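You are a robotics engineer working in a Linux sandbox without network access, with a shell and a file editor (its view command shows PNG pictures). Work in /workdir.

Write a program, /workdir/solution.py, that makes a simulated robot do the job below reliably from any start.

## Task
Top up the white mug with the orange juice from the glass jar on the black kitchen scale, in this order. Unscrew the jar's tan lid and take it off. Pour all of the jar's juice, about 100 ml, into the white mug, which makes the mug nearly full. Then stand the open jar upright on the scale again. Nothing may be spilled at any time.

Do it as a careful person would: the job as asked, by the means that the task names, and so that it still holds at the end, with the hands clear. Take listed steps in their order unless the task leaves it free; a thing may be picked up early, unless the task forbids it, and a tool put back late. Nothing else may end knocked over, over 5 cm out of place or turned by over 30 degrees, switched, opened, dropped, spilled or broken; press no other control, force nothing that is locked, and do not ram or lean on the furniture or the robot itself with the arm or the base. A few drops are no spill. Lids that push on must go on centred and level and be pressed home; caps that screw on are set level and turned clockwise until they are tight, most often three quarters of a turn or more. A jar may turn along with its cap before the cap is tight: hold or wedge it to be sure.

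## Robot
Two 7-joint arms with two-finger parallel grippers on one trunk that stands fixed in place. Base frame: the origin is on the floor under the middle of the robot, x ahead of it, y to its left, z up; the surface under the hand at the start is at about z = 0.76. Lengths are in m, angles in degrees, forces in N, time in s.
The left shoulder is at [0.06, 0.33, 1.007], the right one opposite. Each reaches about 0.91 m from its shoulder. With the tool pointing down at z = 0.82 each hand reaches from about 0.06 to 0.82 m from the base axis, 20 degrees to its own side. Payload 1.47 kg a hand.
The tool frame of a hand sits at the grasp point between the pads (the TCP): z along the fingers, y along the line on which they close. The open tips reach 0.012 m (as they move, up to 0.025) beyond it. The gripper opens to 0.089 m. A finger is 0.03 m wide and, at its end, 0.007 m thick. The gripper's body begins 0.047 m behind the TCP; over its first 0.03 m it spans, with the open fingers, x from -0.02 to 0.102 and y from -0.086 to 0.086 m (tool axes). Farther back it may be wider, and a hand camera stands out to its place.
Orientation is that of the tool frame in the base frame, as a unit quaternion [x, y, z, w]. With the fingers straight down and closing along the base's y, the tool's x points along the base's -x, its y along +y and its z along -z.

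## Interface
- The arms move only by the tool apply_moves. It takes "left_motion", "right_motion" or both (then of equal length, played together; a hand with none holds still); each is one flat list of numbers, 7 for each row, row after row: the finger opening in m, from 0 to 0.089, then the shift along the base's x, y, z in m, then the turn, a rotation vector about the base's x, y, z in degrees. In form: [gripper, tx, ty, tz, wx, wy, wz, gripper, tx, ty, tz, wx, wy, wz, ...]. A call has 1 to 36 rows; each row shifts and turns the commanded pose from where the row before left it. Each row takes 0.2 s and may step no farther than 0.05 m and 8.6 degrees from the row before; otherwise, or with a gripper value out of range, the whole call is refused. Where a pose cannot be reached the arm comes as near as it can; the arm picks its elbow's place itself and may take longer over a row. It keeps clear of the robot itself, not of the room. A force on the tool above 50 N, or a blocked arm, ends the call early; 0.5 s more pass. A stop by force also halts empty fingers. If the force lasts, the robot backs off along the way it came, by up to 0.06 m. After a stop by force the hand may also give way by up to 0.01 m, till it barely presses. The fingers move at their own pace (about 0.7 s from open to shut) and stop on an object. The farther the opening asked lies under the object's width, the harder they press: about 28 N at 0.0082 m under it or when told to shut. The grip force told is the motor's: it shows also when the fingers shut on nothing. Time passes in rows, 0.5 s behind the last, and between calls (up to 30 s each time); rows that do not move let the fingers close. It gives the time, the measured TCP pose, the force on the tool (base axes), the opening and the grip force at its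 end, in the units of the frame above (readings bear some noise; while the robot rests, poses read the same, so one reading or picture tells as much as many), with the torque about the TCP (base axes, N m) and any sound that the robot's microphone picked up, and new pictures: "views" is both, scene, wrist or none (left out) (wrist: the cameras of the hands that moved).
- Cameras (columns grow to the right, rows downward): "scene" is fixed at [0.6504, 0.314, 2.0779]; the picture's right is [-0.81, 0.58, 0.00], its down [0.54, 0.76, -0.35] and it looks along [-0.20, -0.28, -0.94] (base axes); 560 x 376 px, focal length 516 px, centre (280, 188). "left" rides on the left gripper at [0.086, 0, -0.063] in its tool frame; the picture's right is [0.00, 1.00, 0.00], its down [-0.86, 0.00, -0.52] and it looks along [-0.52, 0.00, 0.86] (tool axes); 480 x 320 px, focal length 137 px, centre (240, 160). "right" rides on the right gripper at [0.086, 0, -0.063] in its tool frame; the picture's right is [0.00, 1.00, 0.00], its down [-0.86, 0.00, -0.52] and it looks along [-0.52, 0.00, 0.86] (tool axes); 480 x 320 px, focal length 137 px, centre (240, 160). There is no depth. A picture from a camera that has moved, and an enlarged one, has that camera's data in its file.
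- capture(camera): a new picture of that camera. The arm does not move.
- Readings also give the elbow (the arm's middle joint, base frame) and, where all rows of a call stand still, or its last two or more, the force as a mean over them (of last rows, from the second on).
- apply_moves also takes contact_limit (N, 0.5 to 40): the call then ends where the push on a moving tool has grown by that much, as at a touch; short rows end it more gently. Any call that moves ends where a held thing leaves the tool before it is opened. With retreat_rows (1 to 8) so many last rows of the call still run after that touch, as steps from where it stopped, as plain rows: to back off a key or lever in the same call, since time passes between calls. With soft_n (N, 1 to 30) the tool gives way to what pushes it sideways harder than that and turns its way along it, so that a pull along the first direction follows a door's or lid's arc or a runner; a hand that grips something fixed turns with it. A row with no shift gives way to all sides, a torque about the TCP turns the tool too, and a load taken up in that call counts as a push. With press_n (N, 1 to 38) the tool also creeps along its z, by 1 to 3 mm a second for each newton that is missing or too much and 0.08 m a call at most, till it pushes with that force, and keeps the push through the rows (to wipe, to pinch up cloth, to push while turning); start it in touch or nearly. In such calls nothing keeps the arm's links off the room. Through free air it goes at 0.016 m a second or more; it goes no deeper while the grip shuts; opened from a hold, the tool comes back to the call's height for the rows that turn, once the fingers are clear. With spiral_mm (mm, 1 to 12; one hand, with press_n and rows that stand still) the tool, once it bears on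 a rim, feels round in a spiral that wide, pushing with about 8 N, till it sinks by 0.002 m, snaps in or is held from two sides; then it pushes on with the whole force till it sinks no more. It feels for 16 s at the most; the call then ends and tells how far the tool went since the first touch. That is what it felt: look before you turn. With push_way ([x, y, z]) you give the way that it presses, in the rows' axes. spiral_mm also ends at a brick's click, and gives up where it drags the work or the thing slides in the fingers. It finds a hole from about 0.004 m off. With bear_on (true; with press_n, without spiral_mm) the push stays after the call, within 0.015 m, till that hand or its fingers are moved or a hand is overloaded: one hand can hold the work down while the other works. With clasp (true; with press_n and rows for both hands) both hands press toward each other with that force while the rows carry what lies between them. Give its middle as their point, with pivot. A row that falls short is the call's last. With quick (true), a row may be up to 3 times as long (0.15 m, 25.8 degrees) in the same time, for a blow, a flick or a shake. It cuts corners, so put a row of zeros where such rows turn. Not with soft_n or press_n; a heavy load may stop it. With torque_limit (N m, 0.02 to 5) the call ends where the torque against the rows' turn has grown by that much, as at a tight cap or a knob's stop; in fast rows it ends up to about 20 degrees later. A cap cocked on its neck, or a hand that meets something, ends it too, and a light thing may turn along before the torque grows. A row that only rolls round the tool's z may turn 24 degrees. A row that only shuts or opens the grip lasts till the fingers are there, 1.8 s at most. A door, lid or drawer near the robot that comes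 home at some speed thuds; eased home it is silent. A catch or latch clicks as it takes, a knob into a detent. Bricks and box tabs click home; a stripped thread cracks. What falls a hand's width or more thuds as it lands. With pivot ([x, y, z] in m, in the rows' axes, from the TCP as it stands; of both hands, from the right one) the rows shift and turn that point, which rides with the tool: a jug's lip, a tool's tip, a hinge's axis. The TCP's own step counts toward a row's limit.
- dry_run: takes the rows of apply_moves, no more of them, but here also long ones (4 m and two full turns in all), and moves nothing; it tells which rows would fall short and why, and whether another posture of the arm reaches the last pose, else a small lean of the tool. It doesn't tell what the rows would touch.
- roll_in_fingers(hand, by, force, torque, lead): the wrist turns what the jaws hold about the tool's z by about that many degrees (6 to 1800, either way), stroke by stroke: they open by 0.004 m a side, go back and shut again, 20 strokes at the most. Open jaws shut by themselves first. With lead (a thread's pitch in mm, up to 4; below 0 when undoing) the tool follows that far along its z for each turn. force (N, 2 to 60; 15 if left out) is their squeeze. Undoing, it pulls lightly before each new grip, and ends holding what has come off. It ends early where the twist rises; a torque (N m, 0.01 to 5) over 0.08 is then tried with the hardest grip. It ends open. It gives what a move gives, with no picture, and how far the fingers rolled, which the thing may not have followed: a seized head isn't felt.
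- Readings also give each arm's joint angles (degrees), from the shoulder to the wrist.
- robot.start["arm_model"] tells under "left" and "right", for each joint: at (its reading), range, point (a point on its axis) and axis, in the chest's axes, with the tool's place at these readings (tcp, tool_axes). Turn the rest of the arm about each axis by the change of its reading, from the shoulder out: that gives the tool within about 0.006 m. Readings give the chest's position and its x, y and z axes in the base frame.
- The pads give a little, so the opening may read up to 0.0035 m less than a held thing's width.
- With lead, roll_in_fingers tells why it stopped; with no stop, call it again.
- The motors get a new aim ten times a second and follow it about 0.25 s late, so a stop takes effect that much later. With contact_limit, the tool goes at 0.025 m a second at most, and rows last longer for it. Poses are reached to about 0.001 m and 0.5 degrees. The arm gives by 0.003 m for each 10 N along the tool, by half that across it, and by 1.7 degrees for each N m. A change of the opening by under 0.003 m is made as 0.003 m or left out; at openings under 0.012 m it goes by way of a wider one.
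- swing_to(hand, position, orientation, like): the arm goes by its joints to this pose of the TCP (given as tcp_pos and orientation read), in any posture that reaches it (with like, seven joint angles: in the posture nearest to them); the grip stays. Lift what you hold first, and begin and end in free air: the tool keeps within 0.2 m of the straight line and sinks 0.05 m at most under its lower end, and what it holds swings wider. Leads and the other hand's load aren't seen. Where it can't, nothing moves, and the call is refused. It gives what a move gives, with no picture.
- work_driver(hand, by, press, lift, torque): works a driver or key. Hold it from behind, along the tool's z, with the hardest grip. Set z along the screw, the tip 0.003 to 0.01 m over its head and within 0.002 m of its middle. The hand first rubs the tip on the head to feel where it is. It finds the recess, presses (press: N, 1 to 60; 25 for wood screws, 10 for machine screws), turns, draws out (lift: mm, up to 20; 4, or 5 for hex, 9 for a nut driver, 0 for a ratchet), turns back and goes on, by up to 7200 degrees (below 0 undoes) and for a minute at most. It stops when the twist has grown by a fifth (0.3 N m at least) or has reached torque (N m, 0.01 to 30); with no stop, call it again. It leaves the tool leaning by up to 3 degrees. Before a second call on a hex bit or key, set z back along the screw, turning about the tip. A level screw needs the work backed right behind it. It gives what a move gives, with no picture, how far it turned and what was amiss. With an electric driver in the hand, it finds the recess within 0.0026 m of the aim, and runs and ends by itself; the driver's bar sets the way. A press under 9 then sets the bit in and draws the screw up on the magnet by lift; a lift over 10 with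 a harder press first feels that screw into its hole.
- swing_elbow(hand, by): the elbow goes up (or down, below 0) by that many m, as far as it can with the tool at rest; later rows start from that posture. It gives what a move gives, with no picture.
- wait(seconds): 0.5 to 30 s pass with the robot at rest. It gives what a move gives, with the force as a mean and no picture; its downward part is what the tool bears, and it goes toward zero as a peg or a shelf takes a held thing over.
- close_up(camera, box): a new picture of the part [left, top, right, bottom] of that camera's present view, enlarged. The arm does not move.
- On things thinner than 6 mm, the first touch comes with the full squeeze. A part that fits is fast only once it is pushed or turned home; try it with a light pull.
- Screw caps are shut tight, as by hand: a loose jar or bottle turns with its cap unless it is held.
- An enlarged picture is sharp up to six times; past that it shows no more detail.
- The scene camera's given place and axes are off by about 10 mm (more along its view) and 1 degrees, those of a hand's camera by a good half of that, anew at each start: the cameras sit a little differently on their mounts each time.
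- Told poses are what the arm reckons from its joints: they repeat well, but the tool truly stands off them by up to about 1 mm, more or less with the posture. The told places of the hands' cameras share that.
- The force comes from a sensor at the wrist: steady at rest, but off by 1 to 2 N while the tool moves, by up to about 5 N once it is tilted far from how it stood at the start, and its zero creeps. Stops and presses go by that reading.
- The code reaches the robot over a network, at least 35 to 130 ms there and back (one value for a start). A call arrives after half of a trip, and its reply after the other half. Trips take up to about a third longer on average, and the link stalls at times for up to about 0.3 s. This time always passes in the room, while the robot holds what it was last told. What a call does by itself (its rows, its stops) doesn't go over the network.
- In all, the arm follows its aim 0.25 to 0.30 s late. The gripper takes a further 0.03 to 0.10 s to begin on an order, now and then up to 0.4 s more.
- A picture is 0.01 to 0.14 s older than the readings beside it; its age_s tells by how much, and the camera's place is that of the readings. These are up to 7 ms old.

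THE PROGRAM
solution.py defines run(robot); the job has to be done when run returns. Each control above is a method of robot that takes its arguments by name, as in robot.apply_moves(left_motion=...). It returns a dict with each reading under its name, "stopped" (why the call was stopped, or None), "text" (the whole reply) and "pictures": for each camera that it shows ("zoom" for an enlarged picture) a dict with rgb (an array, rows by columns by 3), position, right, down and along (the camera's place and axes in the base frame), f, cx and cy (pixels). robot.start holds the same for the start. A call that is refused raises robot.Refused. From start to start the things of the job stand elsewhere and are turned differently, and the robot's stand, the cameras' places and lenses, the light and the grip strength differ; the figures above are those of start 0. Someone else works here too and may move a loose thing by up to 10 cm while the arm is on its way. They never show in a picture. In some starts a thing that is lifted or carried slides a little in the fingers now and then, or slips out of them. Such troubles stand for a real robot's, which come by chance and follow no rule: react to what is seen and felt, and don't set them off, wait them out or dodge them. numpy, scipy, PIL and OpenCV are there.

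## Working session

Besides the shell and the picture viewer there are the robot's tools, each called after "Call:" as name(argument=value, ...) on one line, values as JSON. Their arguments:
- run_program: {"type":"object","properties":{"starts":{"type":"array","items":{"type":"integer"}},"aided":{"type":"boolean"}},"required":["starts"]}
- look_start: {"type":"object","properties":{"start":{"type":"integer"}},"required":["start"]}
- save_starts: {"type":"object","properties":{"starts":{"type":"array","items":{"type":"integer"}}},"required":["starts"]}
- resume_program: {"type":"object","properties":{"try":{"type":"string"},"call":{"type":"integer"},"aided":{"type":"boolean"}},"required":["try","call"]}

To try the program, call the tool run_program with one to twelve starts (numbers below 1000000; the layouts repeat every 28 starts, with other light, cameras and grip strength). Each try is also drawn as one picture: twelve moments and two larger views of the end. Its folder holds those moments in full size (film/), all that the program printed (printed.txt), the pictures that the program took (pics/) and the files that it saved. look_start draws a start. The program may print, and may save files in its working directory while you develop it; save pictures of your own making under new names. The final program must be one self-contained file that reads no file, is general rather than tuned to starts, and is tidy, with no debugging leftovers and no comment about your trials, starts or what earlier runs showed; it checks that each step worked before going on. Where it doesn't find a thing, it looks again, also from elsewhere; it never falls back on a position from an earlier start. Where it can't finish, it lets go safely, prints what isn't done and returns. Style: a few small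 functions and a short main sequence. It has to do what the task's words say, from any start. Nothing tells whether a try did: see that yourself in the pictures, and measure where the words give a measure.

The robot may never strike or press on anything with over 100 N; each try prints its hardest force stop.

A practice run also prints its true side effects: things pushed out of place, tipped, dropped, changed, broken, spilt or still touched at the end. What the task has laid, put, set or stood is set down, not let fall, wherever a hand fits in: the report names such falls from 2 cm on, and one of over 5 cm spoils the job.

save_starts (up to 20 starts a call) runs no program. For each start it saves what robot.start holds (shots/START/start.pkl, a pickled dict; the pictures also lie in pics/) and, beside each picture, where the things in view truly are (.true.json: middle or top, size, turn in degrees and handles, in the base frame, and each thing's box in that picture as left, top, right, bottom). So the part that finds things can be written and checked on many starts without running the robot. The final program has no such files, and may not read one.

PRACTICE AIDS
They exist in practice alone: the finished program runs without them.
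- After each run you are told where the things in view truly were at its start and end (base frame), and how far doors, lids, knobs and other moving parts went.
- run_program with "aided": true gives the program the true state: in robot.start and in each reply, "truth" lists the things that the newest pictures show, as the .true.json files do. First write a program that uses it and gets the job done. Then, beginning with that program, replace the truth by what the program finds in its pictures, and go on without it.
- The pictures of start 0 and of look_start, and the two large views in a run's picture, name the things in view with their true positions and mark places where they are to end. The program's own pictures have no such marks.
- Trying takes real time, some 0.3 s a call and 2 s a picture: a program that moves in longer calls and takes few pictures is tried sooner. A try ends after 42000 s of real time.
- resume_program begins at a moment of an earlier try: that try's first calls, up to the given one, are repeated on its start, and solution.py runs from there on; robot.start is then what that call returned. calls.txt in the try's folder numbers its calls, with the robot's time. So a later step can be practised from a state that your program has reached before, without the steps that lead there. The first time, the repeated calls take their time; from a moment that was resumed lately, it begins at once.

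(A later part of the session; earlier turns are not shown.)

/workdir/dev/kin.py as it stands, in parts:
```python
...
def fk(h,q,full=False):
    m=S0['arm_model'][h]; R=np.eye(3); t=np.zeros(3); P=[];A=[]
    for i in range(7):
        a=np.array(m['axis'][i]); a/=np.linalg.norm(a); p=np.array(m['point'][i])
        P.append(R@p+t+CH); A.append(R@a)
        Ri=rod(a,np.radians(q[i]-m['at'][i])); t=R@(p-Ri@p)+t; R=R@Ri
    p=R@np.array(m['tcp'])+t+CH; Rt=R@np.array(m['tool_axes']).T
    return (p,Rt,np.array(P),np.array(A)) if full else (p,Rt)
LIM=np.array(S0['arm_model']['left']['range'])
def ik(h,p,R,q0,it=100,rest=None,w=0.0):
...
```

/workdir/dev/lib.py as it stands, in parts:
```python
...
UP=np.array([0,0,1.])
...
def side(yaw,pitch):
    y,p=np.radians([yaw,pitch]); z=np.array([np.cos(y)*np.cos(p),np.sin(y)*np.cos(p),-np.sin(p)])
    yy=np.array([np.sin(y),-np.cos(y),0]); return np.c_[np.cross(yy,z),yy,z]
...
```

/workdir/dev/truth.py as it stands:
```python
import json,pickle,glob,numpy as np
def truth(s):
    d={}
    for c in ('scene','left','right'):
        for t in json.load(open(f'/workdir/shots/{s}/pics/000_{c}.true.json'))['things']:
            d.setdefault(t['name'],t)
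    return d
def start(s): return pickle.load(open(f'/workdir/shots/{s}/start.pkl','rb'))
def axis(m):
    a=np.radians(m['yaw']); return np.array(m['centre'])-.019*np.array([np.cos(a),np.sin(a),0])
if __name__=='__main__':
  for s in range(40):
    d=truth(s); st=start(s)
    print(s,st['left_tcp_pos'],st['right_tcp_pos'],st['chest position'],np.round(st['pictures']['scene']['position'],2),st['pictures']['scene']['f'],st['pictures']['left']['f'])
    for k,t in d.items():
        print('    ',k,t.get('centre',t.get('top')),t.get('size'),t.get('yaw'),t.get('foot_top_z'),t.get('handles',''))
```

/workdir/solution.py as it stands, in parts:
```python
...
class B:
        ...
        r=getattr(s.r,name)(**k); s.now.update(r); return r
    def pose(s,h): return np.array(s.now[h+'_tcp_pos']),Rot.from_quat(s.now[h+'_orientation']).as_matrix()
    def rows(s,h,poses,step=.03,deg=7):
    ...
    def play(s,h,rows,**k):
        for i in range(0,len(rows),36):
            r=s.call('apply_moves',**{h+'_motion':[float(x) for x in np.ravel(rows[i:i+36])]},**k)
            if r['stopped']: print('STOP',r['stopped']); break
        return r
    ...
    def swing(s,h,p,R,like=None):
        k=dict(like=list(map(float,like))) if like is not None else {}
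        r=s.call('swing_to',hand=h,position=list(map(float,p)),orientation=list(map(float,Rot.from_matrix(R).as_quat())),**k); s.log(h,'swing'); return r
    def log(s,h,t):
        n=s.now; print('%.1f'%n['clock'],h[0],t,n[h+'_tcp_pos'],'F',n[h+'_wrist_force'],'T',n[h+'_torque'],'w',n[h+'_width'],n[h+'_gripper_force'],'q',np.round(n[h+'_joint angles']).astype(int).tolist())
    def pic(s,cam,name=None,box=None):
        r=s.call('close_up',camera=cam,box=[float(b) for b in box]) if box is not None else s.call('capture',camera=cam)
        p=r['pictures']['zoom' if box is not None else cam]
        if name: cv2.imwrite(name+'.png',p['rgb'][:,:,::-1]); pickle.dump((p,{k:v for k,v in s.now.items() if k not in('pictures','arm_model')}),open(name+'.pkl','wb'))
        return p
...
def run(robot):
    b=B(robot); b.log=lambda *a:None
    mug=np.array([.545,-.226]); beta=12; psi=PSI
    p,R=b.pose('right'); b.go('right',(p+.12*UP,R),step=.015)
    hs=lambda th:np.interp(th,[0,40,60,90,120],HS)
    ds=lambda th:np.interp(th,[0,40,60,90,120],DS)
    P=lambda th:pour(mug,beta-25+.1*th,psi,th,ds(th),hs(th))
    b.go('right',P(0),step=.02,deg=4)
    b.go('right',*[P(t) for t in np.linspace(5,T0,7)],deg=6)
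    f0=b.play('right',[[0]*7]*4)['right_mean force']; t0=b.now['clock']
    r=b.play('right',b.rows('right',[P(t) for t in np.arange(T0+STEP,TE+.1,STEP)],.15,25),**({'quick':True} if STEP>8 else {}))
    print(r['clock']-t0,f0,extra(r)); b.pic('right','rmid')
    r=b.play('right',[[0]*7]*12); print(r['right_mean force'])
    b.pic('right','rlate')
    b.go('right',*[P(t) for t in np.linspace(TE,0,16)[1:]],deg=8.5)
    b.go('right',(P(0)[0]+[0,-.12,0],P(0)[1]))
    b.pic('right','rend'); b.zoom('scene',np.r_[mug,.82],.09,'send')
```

View /workdir/dev/z.png

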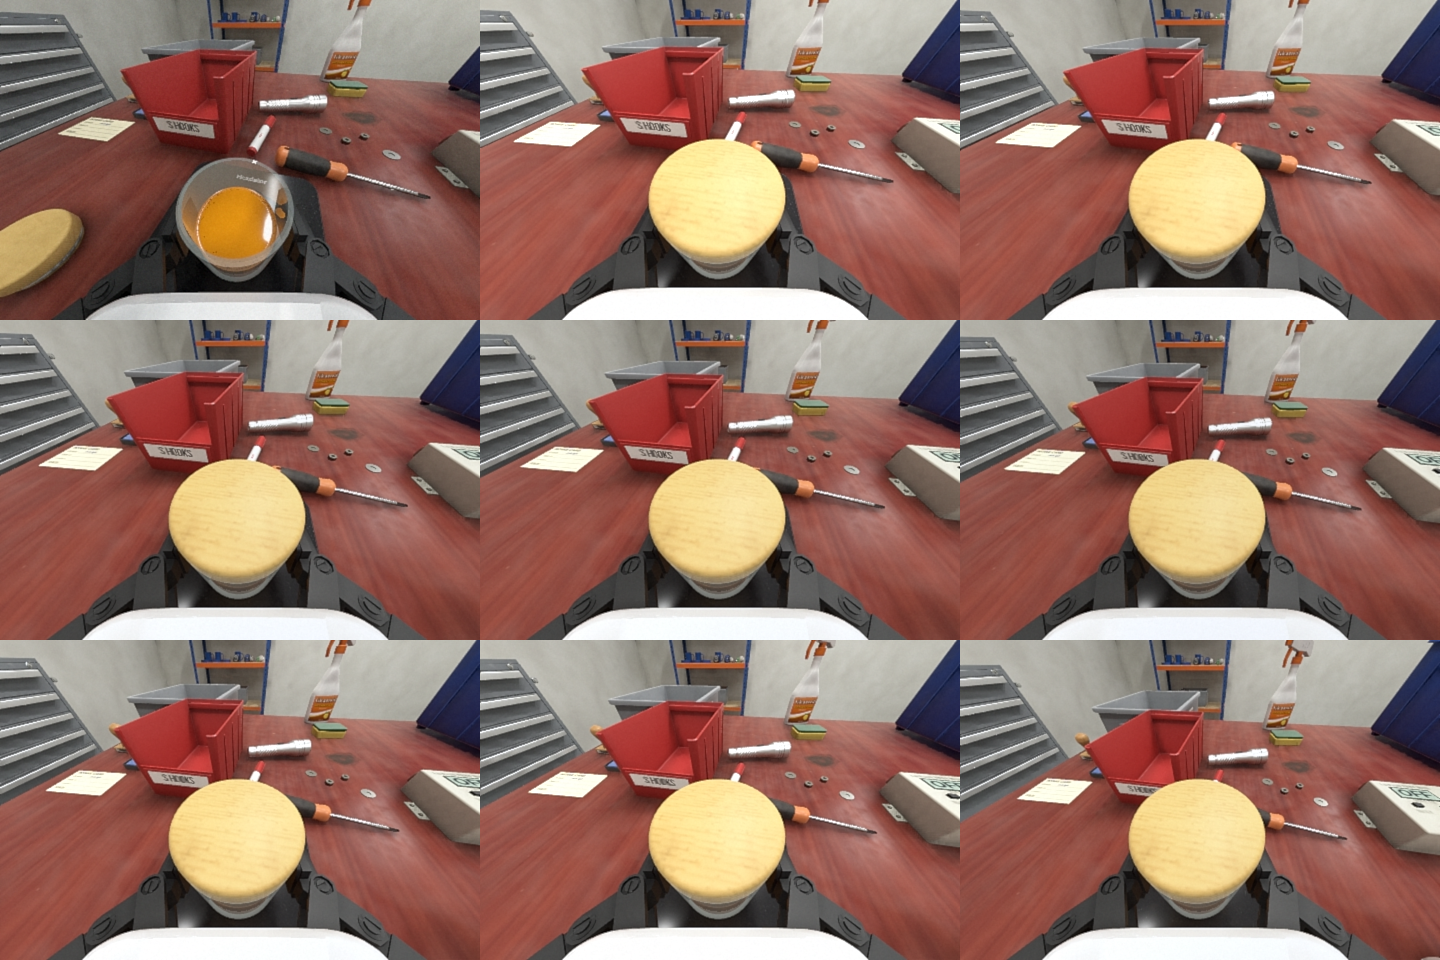

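```bash
cd /workdir; cat > dev/e10.py <<'E'
def run(robot):
    for m in ([0,0,0,.1,0,0,0, 0,0,-.2,0,0,0,-20],[0,0,0,.1,0,0,0, 0,.6,0,0,0,0,0],[0,0,0,.1,0,0,0, 0,0,0,0,0,0,80]):
        r=robot.dry_run(right_motion=m); print({k:v for k,v in r.items()})
E
cat dev/lib.py dev/e10.py > solution.py
cd dev; cat > k2.py <<'E'
from kin import *
from lib import side,down,UP,turn
from truth import *
def path(h,q,poses,n=6):
    p,R=fk(h,q); worst=0; marg=999
    for P,Q in poses:
        w=Rot.from_matrix(Q@R.T).as_rotvec()
        for t in np.linspace(0,1,n+1)[1:]:
            q,e=ik(h,p+(P-p)*t,Rot.from_rotvec(w*t).as_matrix()@R,q,40); worst=max(worst,e); marg=min(marg,np.minimum(q-LIM[:,0],LIM[:,1]-q).min())
        p,R=P,Q
    return q,worst,marg
if __name__=='__main__':
  print(LIM)
  for s in (0,4,7,13,18,6,26):
    j=np.array(truth(s)['frosted glass jar']['centre']); q=np.array(start(s)['left_joint angles'])
    q,w,m=path('left',q,[(np.array([.42,.40,1.12]),side(-80,90))],12); o=[]
    for yaw in (-40,30):
        R=side(yaw,59); c=np.r_[j[:2],1.07]; q,w,m=path('left',q,[(c-R@[.086,0,-.063],R)],10); o.append((round(w,4),round(m),q.round().astype(int).tolist()))
    print(s,o)
E
python k2.py
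```

```text
[[-175.  175.]
 [-116.  118.]
 [-175.  175.]
 [  -3.  181.]
 [-175.  175.]
 [ -95.  178.]
 [-175.  175.]]
0 [(np.float64(0.0001), 44, [47, -12, -38, 137, 19, 27, -47]), (np.float64(0.0001), 40, [19, -4, 6, 128, -37, 44, 80])]
4 [(np.float64(0.0), 47, [49, -6, -27, 134, 18, 23, -34]), (np.float64(0.0002), 46, [43, 6, -6, 115, -36, 52, 88])]
7 [(np.float64(0.0), 64, [39, 16, -18, 108, 29, 30, -39]), (np.float64(0.0), 71, [73, 36, -50, 89, 0, 51, 63])]
13 [(np.float64(0.0), 44, [33, -12, -30, 137, 25, 31, -58]), (np.float64(0.0001), 38, [0, -8, 18, 133, -34, 38, 72])]
18 [(np.float64(0.0), 68, [34, 22, -21, 99, 36, 36, -49]), (np.float64(0.0), 75, [69, 43, -57, 84, 12, 50, 50])]
6 [(np.float64(0.0), 69, [33, 33, -25, 84, 40, 43, -50]), (np.float64(0.0), 64, [59, 54, -58, 67, 23, 57, 45])]
26 [(np.float64(0.0), 69, [28, 34, -14, 81, 29, 40, -40]), (np.float64(0.0001), 57, [53, 56, -48, 54, 13, 63, 54])]
```

Call:
resume_program(try="014_start4", call=20)

```text
start 4: the program ran to its end; ended at 42 s after 3 calls; force stops 0; side effects: jar is still touched; picture: runs/022_start4/film.png
truly, at the start (base frame, m): frosted glass jar middle [0.578, 0.1, 0.815], turned -90.0 degrees; mug middle [0.545, -0.226, 0.807], turned -127.0 degrees; kitchen scale pan top [0.578, 0.1, 0.778], turned -90.0 degrees; lid middle [0.578, 0.1, 0.855], turned -90.0 degrees; kitchen scale tare button middle [0.474, 0.045, 0.779], slid to -0.0 (shut 0.0, open 0.002); kitchen scale middle [0.56, 0.1, 0.769], turned -90.0 degrees
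truly, at the end (base frame, m): frosted glass jar middle [0.578, 0.1, 0.815], turned -89.0 degrees; mug middle [0.545, -0.226, 0.807], turned -127.0 degrees; kitchen scale pan top [0.578, 0.1, 0.778], turned -90.0 degrees; kitchen scale middle [0.56, 0.1, 0.769], turned -90.0 degrees; cross screwdriver middle [0.7, -0.03, 0.775], turned -96.0 degrees; lid middle [0.519, 0.29, 0.773], turned -89.0 degrees; marker pen middle [0.78, 0.1, 0.769], turned -10.0 degrees; hook bin middle [0.82, 0.225, 0.822], turned -90.0 degrees; steel nut middle [0.8, -0.06, 0.764], turned -59.0 degrees; steel washer middle [0.835, -0.03, 0.761], turned -81.0 degrees; steel washer middle [0.78, -0.13, 0.761], turned -33.0 degrees; steel nut middle [0.825, -0.1, 0.764], turned -33.0 degrees; flashlight middle [0.91, 0.05, 0.782], turned -78.0 degrees; intake card middle [0.72, 0.47, 0.76], turned -87.0 degrees; black test button middle [0.74, -0.228, 0.812], slid to -0.0 (shut 0.0, open 0.002); test box switch middle [0.709, -0.25, 0.812], turned to -12.0 degrees (shut -12.0, open 12.0)
truly, parts that move: kitchen scale tare button slides from 0 (shut) to 2 (open) mm: -0 at the start, -0 to -0 on the way, -0 at the end; black test button slides from 0 (shut) to 2 (open) mm: -0 at the start, -0 to -0 on the way, -0 at the end; test box switch turns from -12 (shut) to 12 (open) degrees: -12 at the start, -12 to -12 on the way, -12 at the end
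{'stopped': None, 'text': 'every row is in reach', 'every row is in reach': '', 'pictures': {}}
{'stopped': None, 'text': 'right hand would fall short: row 2 (row 2: the arm is stretched; short by 0.325 m and 0.0 degrees; no clear posture reaches the last pose from here)', 'right hand would fall short': 'row 2 (row 2: the arm is stretched; short by 0.325 m and 0.0 degrees; no clear posture reaches the last pose from here)', 'pictures': {}}
{'stopped': None, 'text': 'every row is in reach', 'every row is in reach': '', 'pictures': {}}
```

```bash
cd /workdir; cat > dev/core.py <<'E'
"""Top up the white mug with the juice from the jar on the scale.

The right hand holds the jar and pours, the left hand unscrews the lid.
A place on the table is a complex number x + iy; a pose is (position, rotation matrix).
"""
from collections import namedtuple

import cv2
import numpy as np
from scipy.spatial.transform import Rotation

# A round top: its height, the colour channel that shows it best, and its edges as
# (radius, +1 where it gets brighter outward or -1 where it gets darker).
Top = namedtuple("Top", "name z channel edges least_score")
LID = Top("lid", 0.868, 1, [(0.035, -1)], 0.42)
MUG = Top("mug", 0.855, 2, [(0.039, -1), (0.035, 1)], 0.2)

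UP = np.array([0.0, 0.0, 1.0])
SHOULDER = {"left": 0.06 + 0.33j, "right": 0.06 - 0.33j}
HAND_CAMERA = np.array([0.086, 0.0, -0.063])
SIDE_GRASP_POSTURE = [50, 55, 0, 90, -140, 55, 160]
OPEN, SHUT = 0.089, 0.0
TABLE_Z, JAR_RIM_Z, JAR_RADIUS = 0.76, 0.852, 0.035
HOLD_Z, HOLD_PITCH, HOLD_SHORT = 0.822, 13, 0.003    # the right hand on the standing jar
LID_GRASP_Z, LID_REST_Z = 0.876, 0.794               # the left hand on the lid: on the jar, on the table
LID_REACH = 0.69                                     # of the left hand, pointing down
CARRY = 0.115                                        # lift at which the jar clears the mug
LIP_SHORT = 0.006                                    # of the mug's middle
LIP_HEIGHT = ([0, 30, 40, 50, 60, 70, 90], [0.112, 0.074, 0.058, 0.046, 0.038, 0.031, 0.024])
READY_TILT, FULL_TILT = 30, 114


class Trouble(Exception):
    """A step did not work."""


# Geometry

def heading(yaw):
    return np.exp(1j * np.radians(yaw))


def bearing(hand, place):
    return np.angle(place - SHOULDER[hand], deg=True)


def at(place, z):
    return np.stack(np.broadcast_arrays(np.real(place), np.imag(place), z), -1)


def aim(yaw, pitch):
    """The tool pointing along yaw and down by pitch, its camera on top."""
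    level = np.array([[0, 0, 1], [0, -1, 0], [1, 0, 0]])
    return Rotation.from_euler("ZY", [yaw, pitch], degrees=True).as_matrix() @ level


def shifted(pose, sideways=0j, up=0.0):
    return pose[0] + at(sideways, up), pose[1]


def holding(jar, yaw, lift=0.0, back=0.0):
    """The right hand's pose round the upright jar."""
    return at(jar - (HOLD_SHORT + back) * heading(yaw), HOLD_Z + lift), aim(yaw, HOLD_PITCH)


def pouring(mug, style, tilt):
    """The right hand's pose with the jar tilted and its lip over the mug."""
    yaw = bearing("right", mug) + style[0] + style[1] * tilt
    way = heading(yaw + style[2])
    tip = Rotation.from_rotvec(at(1j * way, 0) * tilt, degrees=True).as_matrix()
    position, rotation = holding(0j, yaw)
    lip = at(mug - LIP_SHORT * way, MUG.z + np.interp(tilt, *LIP_HEIGHT))
    return lip + tip @ (position - at(JAR_RADIUS * way, JAR_RIM_Z)), tip @ rotation


# Pictures

def project(picture, points):
    rays = points - picture["position"]
    scale = picture["f"] / np.maximum(rays @ picture["along"], 1e-3)
    return picture["cx"] + scale * (rays @ picture["right"]), picture["cy"] + scale * (rays @ picture["down"])


def sample(picture, points):
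    """The colours that the picture shows at a grid of points in space."""
    columns, rows = (np.clip(p, -1, 9999).astype(np.float32) for p in project(picture, points))
    return cv2.remap(picture["rgb"].astype(np.float32), columns, rows, cv2.INTER_LINEAR,
                     borderMode=cv2.BORDER_REPLICATE)


def ramp(value, zero, one):
    return np.clip((value - zero) / (one - zero), 0, 1)


def colours(rgb):
    """How far each pixel is tan, juice orange and white, each from 0 to 1."""
    r, g, b = np.moveaxis(np.log(rgb + 8), -1, 0)
    red, yellow, lit = r - g, g - b, ramp(rgb[..., 1], 55, 95)
    tan = lit * ramp(yellow, 0.12, 0.22) * ramp(yellow, 0.8, 0.62) * ramp(red, 0.42, 0.3)
    juice = ramp(rgb[..., 0], 70, 110) * ramp(yellow, 0.5, 0.8) * ramp(red, 0.75, 0.6)
    white = lit * ramp(yellow, 0.35, 0.22) * ramp(red, 0.35, 0.22)
    return tan, juice, white


def square(half, cell):
    steps = np.arange(-round(half / cell), round(half / cell) + 1) * cell
    return steps[:, None] + 1j * steps


def ring_mean(mask, inner, outer, cell):
    radius = abs(square(outer, cell))
    ring = ((radius >= inner) & (radius <= outer)).astype(np.float32)
    return cv2.filter2D(mask, -1, ring / ring.sum(), borderType=cv2.BORDER_CONSTANT).clip(0)


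def search(picture, top, near, half, cell):
    """The place in a square round near that best shows the top's edges and colours, and its score."""
    places = near + square(half, cell)
    rgb = sample(picture, at(places, top.z))
    brightness = cv2.GaussianBlur(np.log(rgb[..., top.channel] + 30), (0, 0), max(0.6, 0.0006 / cell))
    along_x, along_y = np.gradient(brightness, cell)
    score = 0
    for way in heading(np.arange(48) * 7.5):
        slope = (along_x + 1j * along_y) / way
        for radius, sign in top.edges:
            edge = np.maximum(sign * slope.real - abs(slope.imag), 0)
            shift = np.round(-radius * way / cell)
            score += np.roll(edge / (edge + 25), (int(shift.real), int(shift.imag)), (0, 1))
    tan, juice, white = colours(rgb)
    if top is LID:
        score *= ring_mean(tan, 0, 0.031, cell)
    else:
        score *= np.sqrt(ring_mean(white, 0.035, 0.039, cell) * ring_mean(np.maximum(white, juice), 0, 0.035, cell))
        score *= 0.6 + 0.4 * ramp(ring_mean(juice, 0, 0.035, cell), 0, 0.1)
    return places.flat[score.argmax()], score.max() / (48 * len(top.edges))


# The robot

class Bot:
    """The robot with its latest readings, the grips asked for and what is known of its cameras' mounts."""

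    def __init__(self, robot):
        self.robot, self.readings = robot, dict(robot.start)
        self.opening = {"left": OPEN, "right": OPEN}
        self.mount_error = {camera: np.zeros(3) for camera in ("scene", "left", "right")}
        self.last_sight = {}
        self.grasp = None    # where the jar stood and the right hand's yaw on it

    def call(self, control, **arguments):
        reply = getattr(self.robot, control)(**arguments)
        self.readings.update(reply)
        return reply

    def pose(self, hand):
        rotation = Rotation.from_quat(self.readings[hand + "_orientation"]).as_matrix()
        return np.array(self.readings[hand + "_tcp_pos"]), rotation

    def rows(self, hand, poses, step, degrees):
        rows, last = [], self.pose(hand)
        for pose in poses:
            shift, turn = pose[0] - last[0], Rotation.from_matrix(pose[1] @ last[1].T).as_rotvec(degrees=True)
            count = int(max(np.linalg.norm(shift) / step, np.linalg.norm(turn) / degrees)) + 1
            rows += [[self.opening[hand], *shift / count, *turn / count]] * count
            last = pose
        return np.array(rows)

    def play(self, hand, rows, **options):
        """Run the rows; tells why they were stopped, if they were."""
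        for first in range(0, len(rows), 36):
            motion = {hand + "_motion": np.ravel(rows[first:first + 36]).tolist()}
            stopped = self.call("apply_moves", **motion, **options)["stopped"]
            if stopped:
                return stopped
        return None

    def move(self, hand, *poses, step=0.04, degrees=8.5, **options):
        stopped = self.play(hand, self.rows(hand, poses, step, degrees), **options)
        if stopped or np.linalg.norm(self.pose(hand)[0] - poses[-1][0]) > 0.01:
            raise Trouble(f"the {hand} hand did not arrive: {stopped or 'out of reach'}")

    def feel(self, hand, pose, newtons, step=0.004):
        """Go gently to the pose; tells whether something was touched on the way."""
        return bool(self.play(hand, self.rows(hand, [pose], step, 8.5), contact_limit=newtons))

    def reaches(self, hand, poses):
        motion = {hand + "_motion": self.rows(hand, poses, 1.0, 90).ravel().tolist()}
        return "every row is in reach" in self.robot.dry_run(**motion)["text"]

    def grip(self, hand, opening):
        self.opening[hand] = opening
        self.play(hand, [[opening] + [0.0] * 6])

    def holds(self, hand):
        """Whether the hand is shut on something as wide as the jar and its lid."""
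        return self.opening[hand] == SHUT and abs(self.readings[hand + "_width"] - 2 * JAR_RADIUS) < 0.006

    def lift_force(self, hand):
        return self.call("wait", seconds=0.6)[hand + "_mean force"][2]

    def picture(self, camera, box=None):
        if box is None:
            picture = self.call("capture", camera=camera)["pictures"][camera]
        else:
            picture = self.call("close_up", camera=camera, box=box)["pictures"]["zoom"]
        axes = np.array([picture["right"], picture["down"], picture["along"]])
        return dict(picture, axes=axes, position=picture["position"] + self.mount_error[camera] @ axes)

    def look(self, camera, top, near=0.65 + 0j, half=0.6):
        """The top's place by this camera, or None if it does not show it."""
        picture = self.picture(camera)
        place, score = search(picture, top, near, half, 0.002)
        if score < 0.7 * top.least_score:
            return None
        columns, rows = project(picture, at(place + square(0.06, 0.06), top.z))
        height, width = picture["rgb"].shape[:2]
        box = np.clip([columns.min(), rows.min(), columns.max(), rows.max()], 0, [width, height] * 2)
        picture = self.picture(camera, box.tolist())
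        place, score = search(picture, top, place, 0.055, 0.0004)
        self.last_sight[camera] = picture, at(place, top.z)
        return place if score >= top.least_score else None

    def calibrate(self, camera, place):
        """Correct the camera's mount, given the true place of what it saw last."""
        picture, seen = self.last_sight[camera]
        ray, miss = seen - picture["position"], at(place, seen[2]) - seen
        self.mount_error[camera] += picture["axes"] @ (miss - ray * (miss @ ray) / (ray @ ray))


# Finding things

def park_left(bot):
    bot.move("left", (at(0.42 + 0.42j, 1.12), aim(-60, 90)), step=0.045)


def find(bot, top):
    """The rough place of the lid or the mug; the left camera looks from other sides if need be."""
    for yaw in (None, -45, -15):
        if yaw is not None:
            bot.move("left", (at(0.45 + 0.3j, 1.2), aim(yaw, 50)))
        place = next((p for p in (bot.look(c, top) for c in ("scene", "left", "right")) if p is not None), None)
        if yaw is not None:
            park_left(bot)
        if place is not None:
            return place
    raise Trouble(f"the {top.name} is not to be seen")


def look_down_on_lid(bot, near, yaw):
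    rotation = aim(yaw, 59)
    bot.move("left", (at(near, LID.z + 0.25) - rotation @ HAND_CAMERA, rotation))
    return bot.look("left", LID, near, 0.2)


def survey_jar(bot):
    """The jar's exact place. Two looks with the hand turned cancel the error of the camera's mount."""
    for _ in range(3):
        first = look_down_on_lid(bot, find(bot, LID), -40)
        second = None if first is None else look_down_on_lid(bot, first, 30)
        if second is not None and abs(second - first) < 0.02:
            jar = (first * heading(30) - second * heading(-40)) / (heading(30) - heading(-40))
            bot.calibrate("left", jar)
            return jar
        park_left(bot)
    raise Trouble("the jar's place could not be measured")


def bare_spot(bot, jar):
    """The plainest patch of table left of the scale, as the left camera sees it."""
    picture = bot.picture("left")
    spots = (jar - 0.04 + 0.21j + square(0.03, 0.015)).ravel()
    patches = np.log(sample(picture, at(spots[:, None] + square(0.055, 0.005).ravel(), TABLE_Z)) + 30)
    oddness = abs(patches - np.median(patches, (0, 1))).max(2).clip(0.3).mean(1)
    return spots[np.argmin(oddness + 0.05 * abs(spots - jar + 0.055 - 0.195j))]


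def juice_depth(bot):
    """How high the juice stands at the held jar's far wall. A jar that slides down reads less."""
    position, rotation = bot.pose("right")
    jar_axes = rotation @ aim(0, HOLD_PITCH).T
    wall = at(HOLD_SHORT + 0.032 * heading(np.arange(-50, 11, 5)), 0) @ jar_axes.T
    heights = np.arange(-0.04, 0.02, 0.0005) - wall[:, 2:] / jar_axes[2, 2]
    points = position + wall[:, None] + heights[..., None] * jar_axes[:, 2]
    return np.median(colours(sample(bot.picture("right"), points))[1].sum(1)) * 0.0005


# The steps

def grasp_yaw(jar, mug):
    """A yaw that suits the right wrist and keeps the knuckles off the mug and its handle."""
    yaws = bearing("right", jar) - np.arange(25, 51, 5)
    flank = np.array([-0.02 - 0.06j, -0.058 - 0.086j, -0.1 - 0.055j, -0.15 - 0.05j])
    gaps = abs(jar + heading(yaws)[:, None] * flank - mug).min(1)
    return yaws[np.argmax(gaps.clip(0, 0.09))]


def take_jar(bot):
    """Close the right hand round the jar where it stands."""
    for _ in range(3):
        jar = survey_jar(bot)
        spot = bare_spot(bot, jar)
        park_left(bot)
        if bot.look("scene", LID, jar, 0.12) is not None:
            bot.calibrate("scene", jar)
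        yaw = grasp_yaw(jar, find(bot, MUG))
        position, rotation = holding(jar, yaw, 0.12, 0.1)
        bot.call("swing_to", hand="right", position=position.tolist(), like=SIDE_GRASP_POSTURE,
                 orientation=Rotation.from_matrix(rotation).as_quat().tolist())
        seen = bot.look("right", LID, jar, 0.12)
        if seen is not None and abs(seen - jar) < 0.02:
            bot.calibrate("right", jar)
            bot.move("right", holding(jar, yaw, 0.075, 0.008))
            if not bot.feel("right", holding(jar, yaw), 6):
                bot.grip("right", SHUT)
            if bot.holds("right"):
                bot.grasp = jar, yaw
                return spot
            bot.grip("right", OPEN)
            bot.move("right", holding(jar, yaw, 0.075, 0.008))
        bot.move("right", holding(jar - 0.15j, yaw, 0.2, 0.12))
    raise Trouble("the jar could not be grasped")


def set_down(bot, hand, pose):
    """Lower what the hand holds toward the pose until something bears its weight, then open."""
    hanging = bot.lift_force(hand)
    for _ in range(4):
        touched = bot.feel(hand, shifted(pose, up=-0.004), 3, step=0.003)
        if not touched or bot.pose(hand)[0][2] < pose[0][2] + 0.003 or bot.lift_force(hand) > hanging + 1.5:
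            break
    bot.grip(hand, OPEN)


def regrasp(bot, place):
    """Stand the jar at the place and take it anew."""
    pose = holding(place, bot.grasp[1])
    if bot.holds("right"):
        set_down(bot, "right", pose)
    bot.grip("right", OPEN)
    if not bot.feel("right", pose, 6):
        bot.grip("right", SHUT)
    if not bot.holds("right"):
        raise Trouble("the jar could not be grasped again")


def bring_in_reach(bot):
    """Where the left hand cannot reach the lid, stand the jar nearer on the scale. Gives its place."""
    jar, yaw = bot.grasp
    too_far = abs(jar - SHOULDER["left"]) - LID_REACH
    if too_far <= 0:
        return jar
    nearer = jar + min(1.1 * too_far, 0.08) * heading(142)
    bot.play("right", bot.rows("right", [holding(jar, yaw, 0.008), holding(nearer, yaw, 0.008)], 0.01, 8.5))
    regrasp(bot, nearer)
    return nearer


def unscrew_lid(bot, seat):
    """Turn the lid back a full turn, stroke by stroke, and draw it off; the left hand keeps it."""
    yaw = bot.grasp[1]
    for _ in range(3):
        lid = look_down_on_lid(bot, seat, yaw)
        if lid is None or abs(lid - seat) > 0.012:
            raise Trouble("the lid is not where the right hand holds the jar")
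        start, end = ((at(lid, LID_GRASP_Z), aim(yaw + turn, 90)) for turn in (-36, 36))
        bot.move("left", shifted(start, up=0.09), shifted(start, up=0.035))
        if bot.feel("left", start, 8):
            raise Trouble("the left hand met something above the lid")
        for stroke in range(5):
            if stroke:
                bot.grip("left", 0.084)
                bot.move("left", start)
            bot.grip("left", SHUT)
            if not bot.holds("left"):
                raise Trouble("the left hand found no lid")
            bot.move("left", end, degrees=2.05)
        bot.play("left", bot.rows("left", [shifted(end, up=0.028)], 0.0008, 8.5))
        if bot.holds("left") and bot.lift_force("left") > -5:
            return
        bot.grip("left", OPEN)
        bot.move("left", shifted(end, up=0.09))
        regrasp(bot, seat)
    raise Trouble("the lid does not come off")


def put_lid_down(bot, spot):
    rest = at(spot, LID_REST_Z), aim(0, 90)
    aside = shifted(bot.pose("left"), 0.13j * heading(bot.grasp[1]))
    bot.move("left", aside, shifted(rest, up=0.08), shifted(rest, up=0.015), step=0.025)
    set_down(bot, "left", rest)
    bot.move("left", shifted(rest, up=0.15))
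    park_left(bot)


def pouring_style(bot, mug):
    """(Yaw from the mug's bearing, yaw per degree of tilt, side of the lip) that the arm can follow."""
    for style in [(-25, gain, side) for side in (45, 55) for gain in (0.15, 0.3, 0.45)]:
        if bot.reaches("right", [pouring(mug, style, tilt) for tilt in np.linspace(0, FULL_TILT + 4, 12)]):
            return style
    raise Trouble("the mug is out of reach")


def carry_to_mug(bot, seat):
    """Bring the jar up to the mug, watching that it stays put in the fingers and the mug on its place."""
    yaw, mug = bot.grasp[1], find(bot, MUG)
    for _ in range(6):
        depth = juice_depth(bot)
        bot.play("right", bot.rows("right", [holding(seat, yaw, 0.035)], 0.008, 8.5))
        while bot.holds("right") and abs(juice_depth(bot) - depth) < 0.006:
            bot.move("right", holding(seat, yaw, CARRY), step=0.02, degrees=4)
            style = pouring_style(bot, mug)
            back = -0.07 * heading(bearing("right", mug) + style[0] + style[2])
            upright = shifted(pouring(mug, style, 0), back)
            bot.move("right", upright, shifted(pouring(mug, style, READY_TILT), back, 0.03), step=0.02, degrees=4)
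            seen = bot.look("right", MUG, mug, 0.2)
            if seen is not None and abs(seen - mug) < 0.03 and abs(juice_depth(bot) - depth) < 0.006:
                return seen, style
            bot.move("right", upright, holding(seat, yaw, CARRY), step=0.02, degrees=4)
            mug = find(bot, MUG) if seen is None else seen
            break
        regrasp(bot, seat)
    raise Trouble("the jar could not be brought to the mug safely")


def pour(bot, seat):
    """Tip the jar in one brisk sweep, so that the juice leaves the lip instead of running down the glass."""
    mug, style = carry_to_mug(bot, seat)
    poses = [pouring(mug, style, tilt) for tilt in np.linspace(READY_TILT, FULL_TILT, 12)]
    bot.move("right", poses[0], step=0.015)
    bot.move("right", *poses[1:], step=0.049, degrees=8.59)
    bot.call("wait", seconds=3)
    bot.move("right", *poses[-2::-1], pouring(mug, style, 0))
    bot.move("right", holding(*bot.grasp, CARRY), step=0.03)
    if juice_depth(bot) > 0.005:
        raise Trouble("there is juice left in the jar")


def stand_jar(bot):
    """Stand the jar where it stood on the scale and take the hand away."""
    jar, yaw = bot.grasp
    bot.move("right", holding(jar, yaw, CARRY), holding(jar, yaw, 0.045), step=0.02, degrees=4)
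    set_down(bot, "right", holding(jar, yaw))
    bot.move("right", holding(jar, yaw, 0.075, 0.008), holding(jar, yaw, 0.18, 0.1), step=0.02)


def run(robot):
    bot = Bot(robot)
    to_do = ["take the lid off", "pour the juice", "stand the jar on the scale"]
    try:
        park_left(bot)
        lid_spot = take_jar(bot)
        seat = bring_in_reach(bot)
        unscrew_lid(bot, seat)
        put_lid_down(bot, lid_spot)
        to_do.pop(0)
        pour(bot, seat)
        to_do.pop(0)
        stand_jar(bot)
    except (Trouble, robot.Refused) as trouble:
        print(f"Not done: {', '.join(to_do)} ({trouble}).")
E
cat > dev/dbg.py <<'E'


# ---- development wrapper ----
np.set_printoptions(precision=4, suppress=True, linewidth=200)
_log = open('log.txt', 'w')
def _p(*a): print(*a, file=_log); _log.flush()
_call = Bot.call
def _call2(self, control, **k):
    t = self.readings['clock']; r = _call(self, control, **k)
    if control in ('apply_moves', 'swing_to', 'wait'):
        for h in ('left', 'right'):
            if h + '_motion' in k or k.get('hand') == h or control == 'wait':
                n = self.readings
                _p('%.1f' % n['clock'], control[:5], h[0], len(k.get(h + '_motion', [])) // 7, '%.1fs' % (n['clock'] - t), n[h + '_tcp_pos'], 'F', n[h + '_wrist_force'], 'T', n[h + '_torque'], 'w', n[h + '_width'], n[h + '_gripper_force'], np.round(n[h + '_joint angles']).astype(int).tolist(), r.get('heard') or '', r['stopped'] or '')
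    if r.get('heard') and r['heard'] != 'pop': print('heard', r['heard'], 'at', r['clock'])
    return r
Bot.call = _call2
_search = search
def search(picture, top, near, half, cell):
    p, s = _search(picture, top, near, half, cell); _p('   search', top.name, cell, '%.4f %.4f score %.2f' % (p.real, p.imag, s)); return p, s
_look = Bot.look
def _look2(self, camera, top, *a):
    _p('  look', camera, top.name); return _look(self, camera, top, *a)
Bot.look = _look2
def _wrap(name, loud=False):
    f = globals()[name]
    def g(*a, **k):
        _p('>>', name); r = f(*a, **k); _p('<<', name, r)
        if loud: print(name, np.round(r, 4) if r is not None and not isinstance(r, tuple) else r, end='; ')
        return r
    globals()[name] = g
for _n in ('take_jar', 'bare_spot', 'set_down', 'bring_in_reach', 'unscrew_lid', 'put_lid_down', 'pour', 'stand_jar', 'pouring_style', 'grasp_yaw', 'find'): _wrap(_n)
for _n in ('survey_jar', 'juice_depth', 'carry_to_mug', 'regrasp'): _wrap(_n, True)
_run = run
def run(robot):
    _run(robot)
    b = Bot(robot)
    for top, name in ((MUG, 'mug'),):
        pic = b.picture('scene'); p, s = _search(pic, top, .65 + 0j, .6, .002)
        c, r = project(pic, at(p + square(.11, .11), .82)); H, W = pic['rgb'].shape[:2]
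        z = b.picture('scene', np.clip([c.min(), r.min(), c.max(), r.max()], 0, [W, H] * 2).tolist()); cv2.imwrite('end_' + name + '.png', z['rgb'][:, :, ::-1])
E
cat > dev/mk.sh <<'E'
cd /workdir; cat dev/core.py dev/dbg.py > solution.py
E
bash dev/mk.sh; cd dev; python - <<'E'
import core,lib,numpy as np,geo
print(abs(core.aim(20,13)-lib.side(20,13)).max())
m=.55-.2j; st=(-25,.15,45); yaw=core.bearing('right',m)-25+.15*50
a=core.pouring(m,st,50); b=geo.pour((.55,-.2),yaw,45,50,.006,.046,below=.03); print(a[0],b[0],abs(a[1]-b[1]).max())
from truth import *
p=start(3)['pictures']['scene']; print(core.search(p,core.LID,.65+0j,.6,.002),core.search(p,core.MUG,.65+0j,.6,.002),type(p['position']))
for g in (.15,.3,.45):
  P=[core.pouring(m,(-25,g,45),t) for t in np.linspace(30,114,12)]
  print([round(np.degrees(core.Rotation.from_matrix(b[1]@a[1].T).magnitude()),2) for a,b in zip(P,P[1:])][:2])
E
```

```text
2.220446049250313e-16
[ 0.5095 -0.234   0.9102] [ 0.5095 -0.234   0.9102] 2.220446049250313e-16
(np.complex128(0.674+0.202j), np.float64(0.8814020608392598)) (np.complex128(0.602+0.02j), np.float64(0.6682529960716969)) <class 'numpy.ndarray'>
[np.float64(7.72), np.float64(7.72)]
[np.float64(7.97), np.float64(7.97)]
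[np.float64(8.37), np.float64(8.37)]
```

Call:
run_program(starts=[4])

```text
start 4: the program ran to its end; ended at 156 s after 76 calls; force stops 0; side effects: none; picture: runs/023_start4/film.png
truly, at the start (base frame, m): frosted glass jar middle [0.578, 0.1, 0.815], turned -90.0 degrees; mug middle [0.545, -0.226, 0.807], turned -127.0 degrees; kitchen scale pan top [0.578, 0.1, 0.778], turned -90.0 degrees; lid middle [0.578, 0.1, 0.855], turned -90.0 degrees; kitchen scale tare button middle [0.474, 0.045, 0.779], slid to -0.0 (shut 0.0, open 0.002); kitchen scale middle [0.56, 0.1, 0.769], turned -90.0 degrees
truly, at the end (base frame, m): frosted glass jar middle [0.577, 0.102, 0.815], turned -88.0 degrees; mug middle [0.545, -0.226, 0.807], turned -127.0 degrees; kitchen scale pan top [0.578, 0.1, 0.778], turned -90.0 degrees; kitchen scale tare button middle [0.474, 0.045, 0.779], slid to -0.0 (shut 0.0, open 0.002); kitchen scale middle [0.56, 0.1, 0.769], turned -90.0 degrees; lid middle [0.523, 0.296, 0.773], turned -171.0 degrees; cross screwdriver middle [0.7, -0.03, 0.775], turned -96.0 degrees; marker pen middle [0.78, 0.1, 0.769], turned -10.0 degrees; steel nut middle [0.8, -0.06, 0.764], turned -59.0 degrees; hook bin middle [0.82, 0.225, 0.822], turned -90.0 degrees; steel washer middle [0.78, -0.13, 0.761], turned -33.0 degrees; test box switch middle [0.709, -0.25, 0.812], turned to -12.0 degrees (shut -12.0, open 12.0); black test button middle [0.74, -0.228, 0.812], slid to -0.0 (shut 0.0, open 0.002); steel washer middle [0.835, -0.03, 0.761], turned -81.0 degrees
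truly, parts that move: kitchen scale tare button slides from 0 (shut) to 2 (open) mm: -0 at the start, -0 to -0 on the way, -0 at the end; black test button slides from 0 (shut) to 2 (open) mm: -0 at the start, -0 to -0 on the way, -0 at the end; test box switch turns from -12 (shut) to 12 (open) degrees: -12 at the start, -12 to -12 on the way, -12 at the end; front test outlet slides from 0 (shut) to 0 (open) mm: -0 at the start, -0 to -0 on the way, -0 at the end; red reset button slides from 0 (shut) to 2 (open) mm: -0 at the start, -0 to -0 on the way, -0 at the end; rear test outlet slides from 0 (shut) to 0 (open) mm: -0 at the start, -0 to -0 on the way, -0 at the end
survey_jar (0.5762+0.1002j); juice_depth 0.0316; juice_depth 0.0321; juice_depth 0.0279; carry_to_mug (np.complex128(0.5548000000000001-0.21319999999999997j), (-25, 0.15, 45)); juice_depth 0.0;
```

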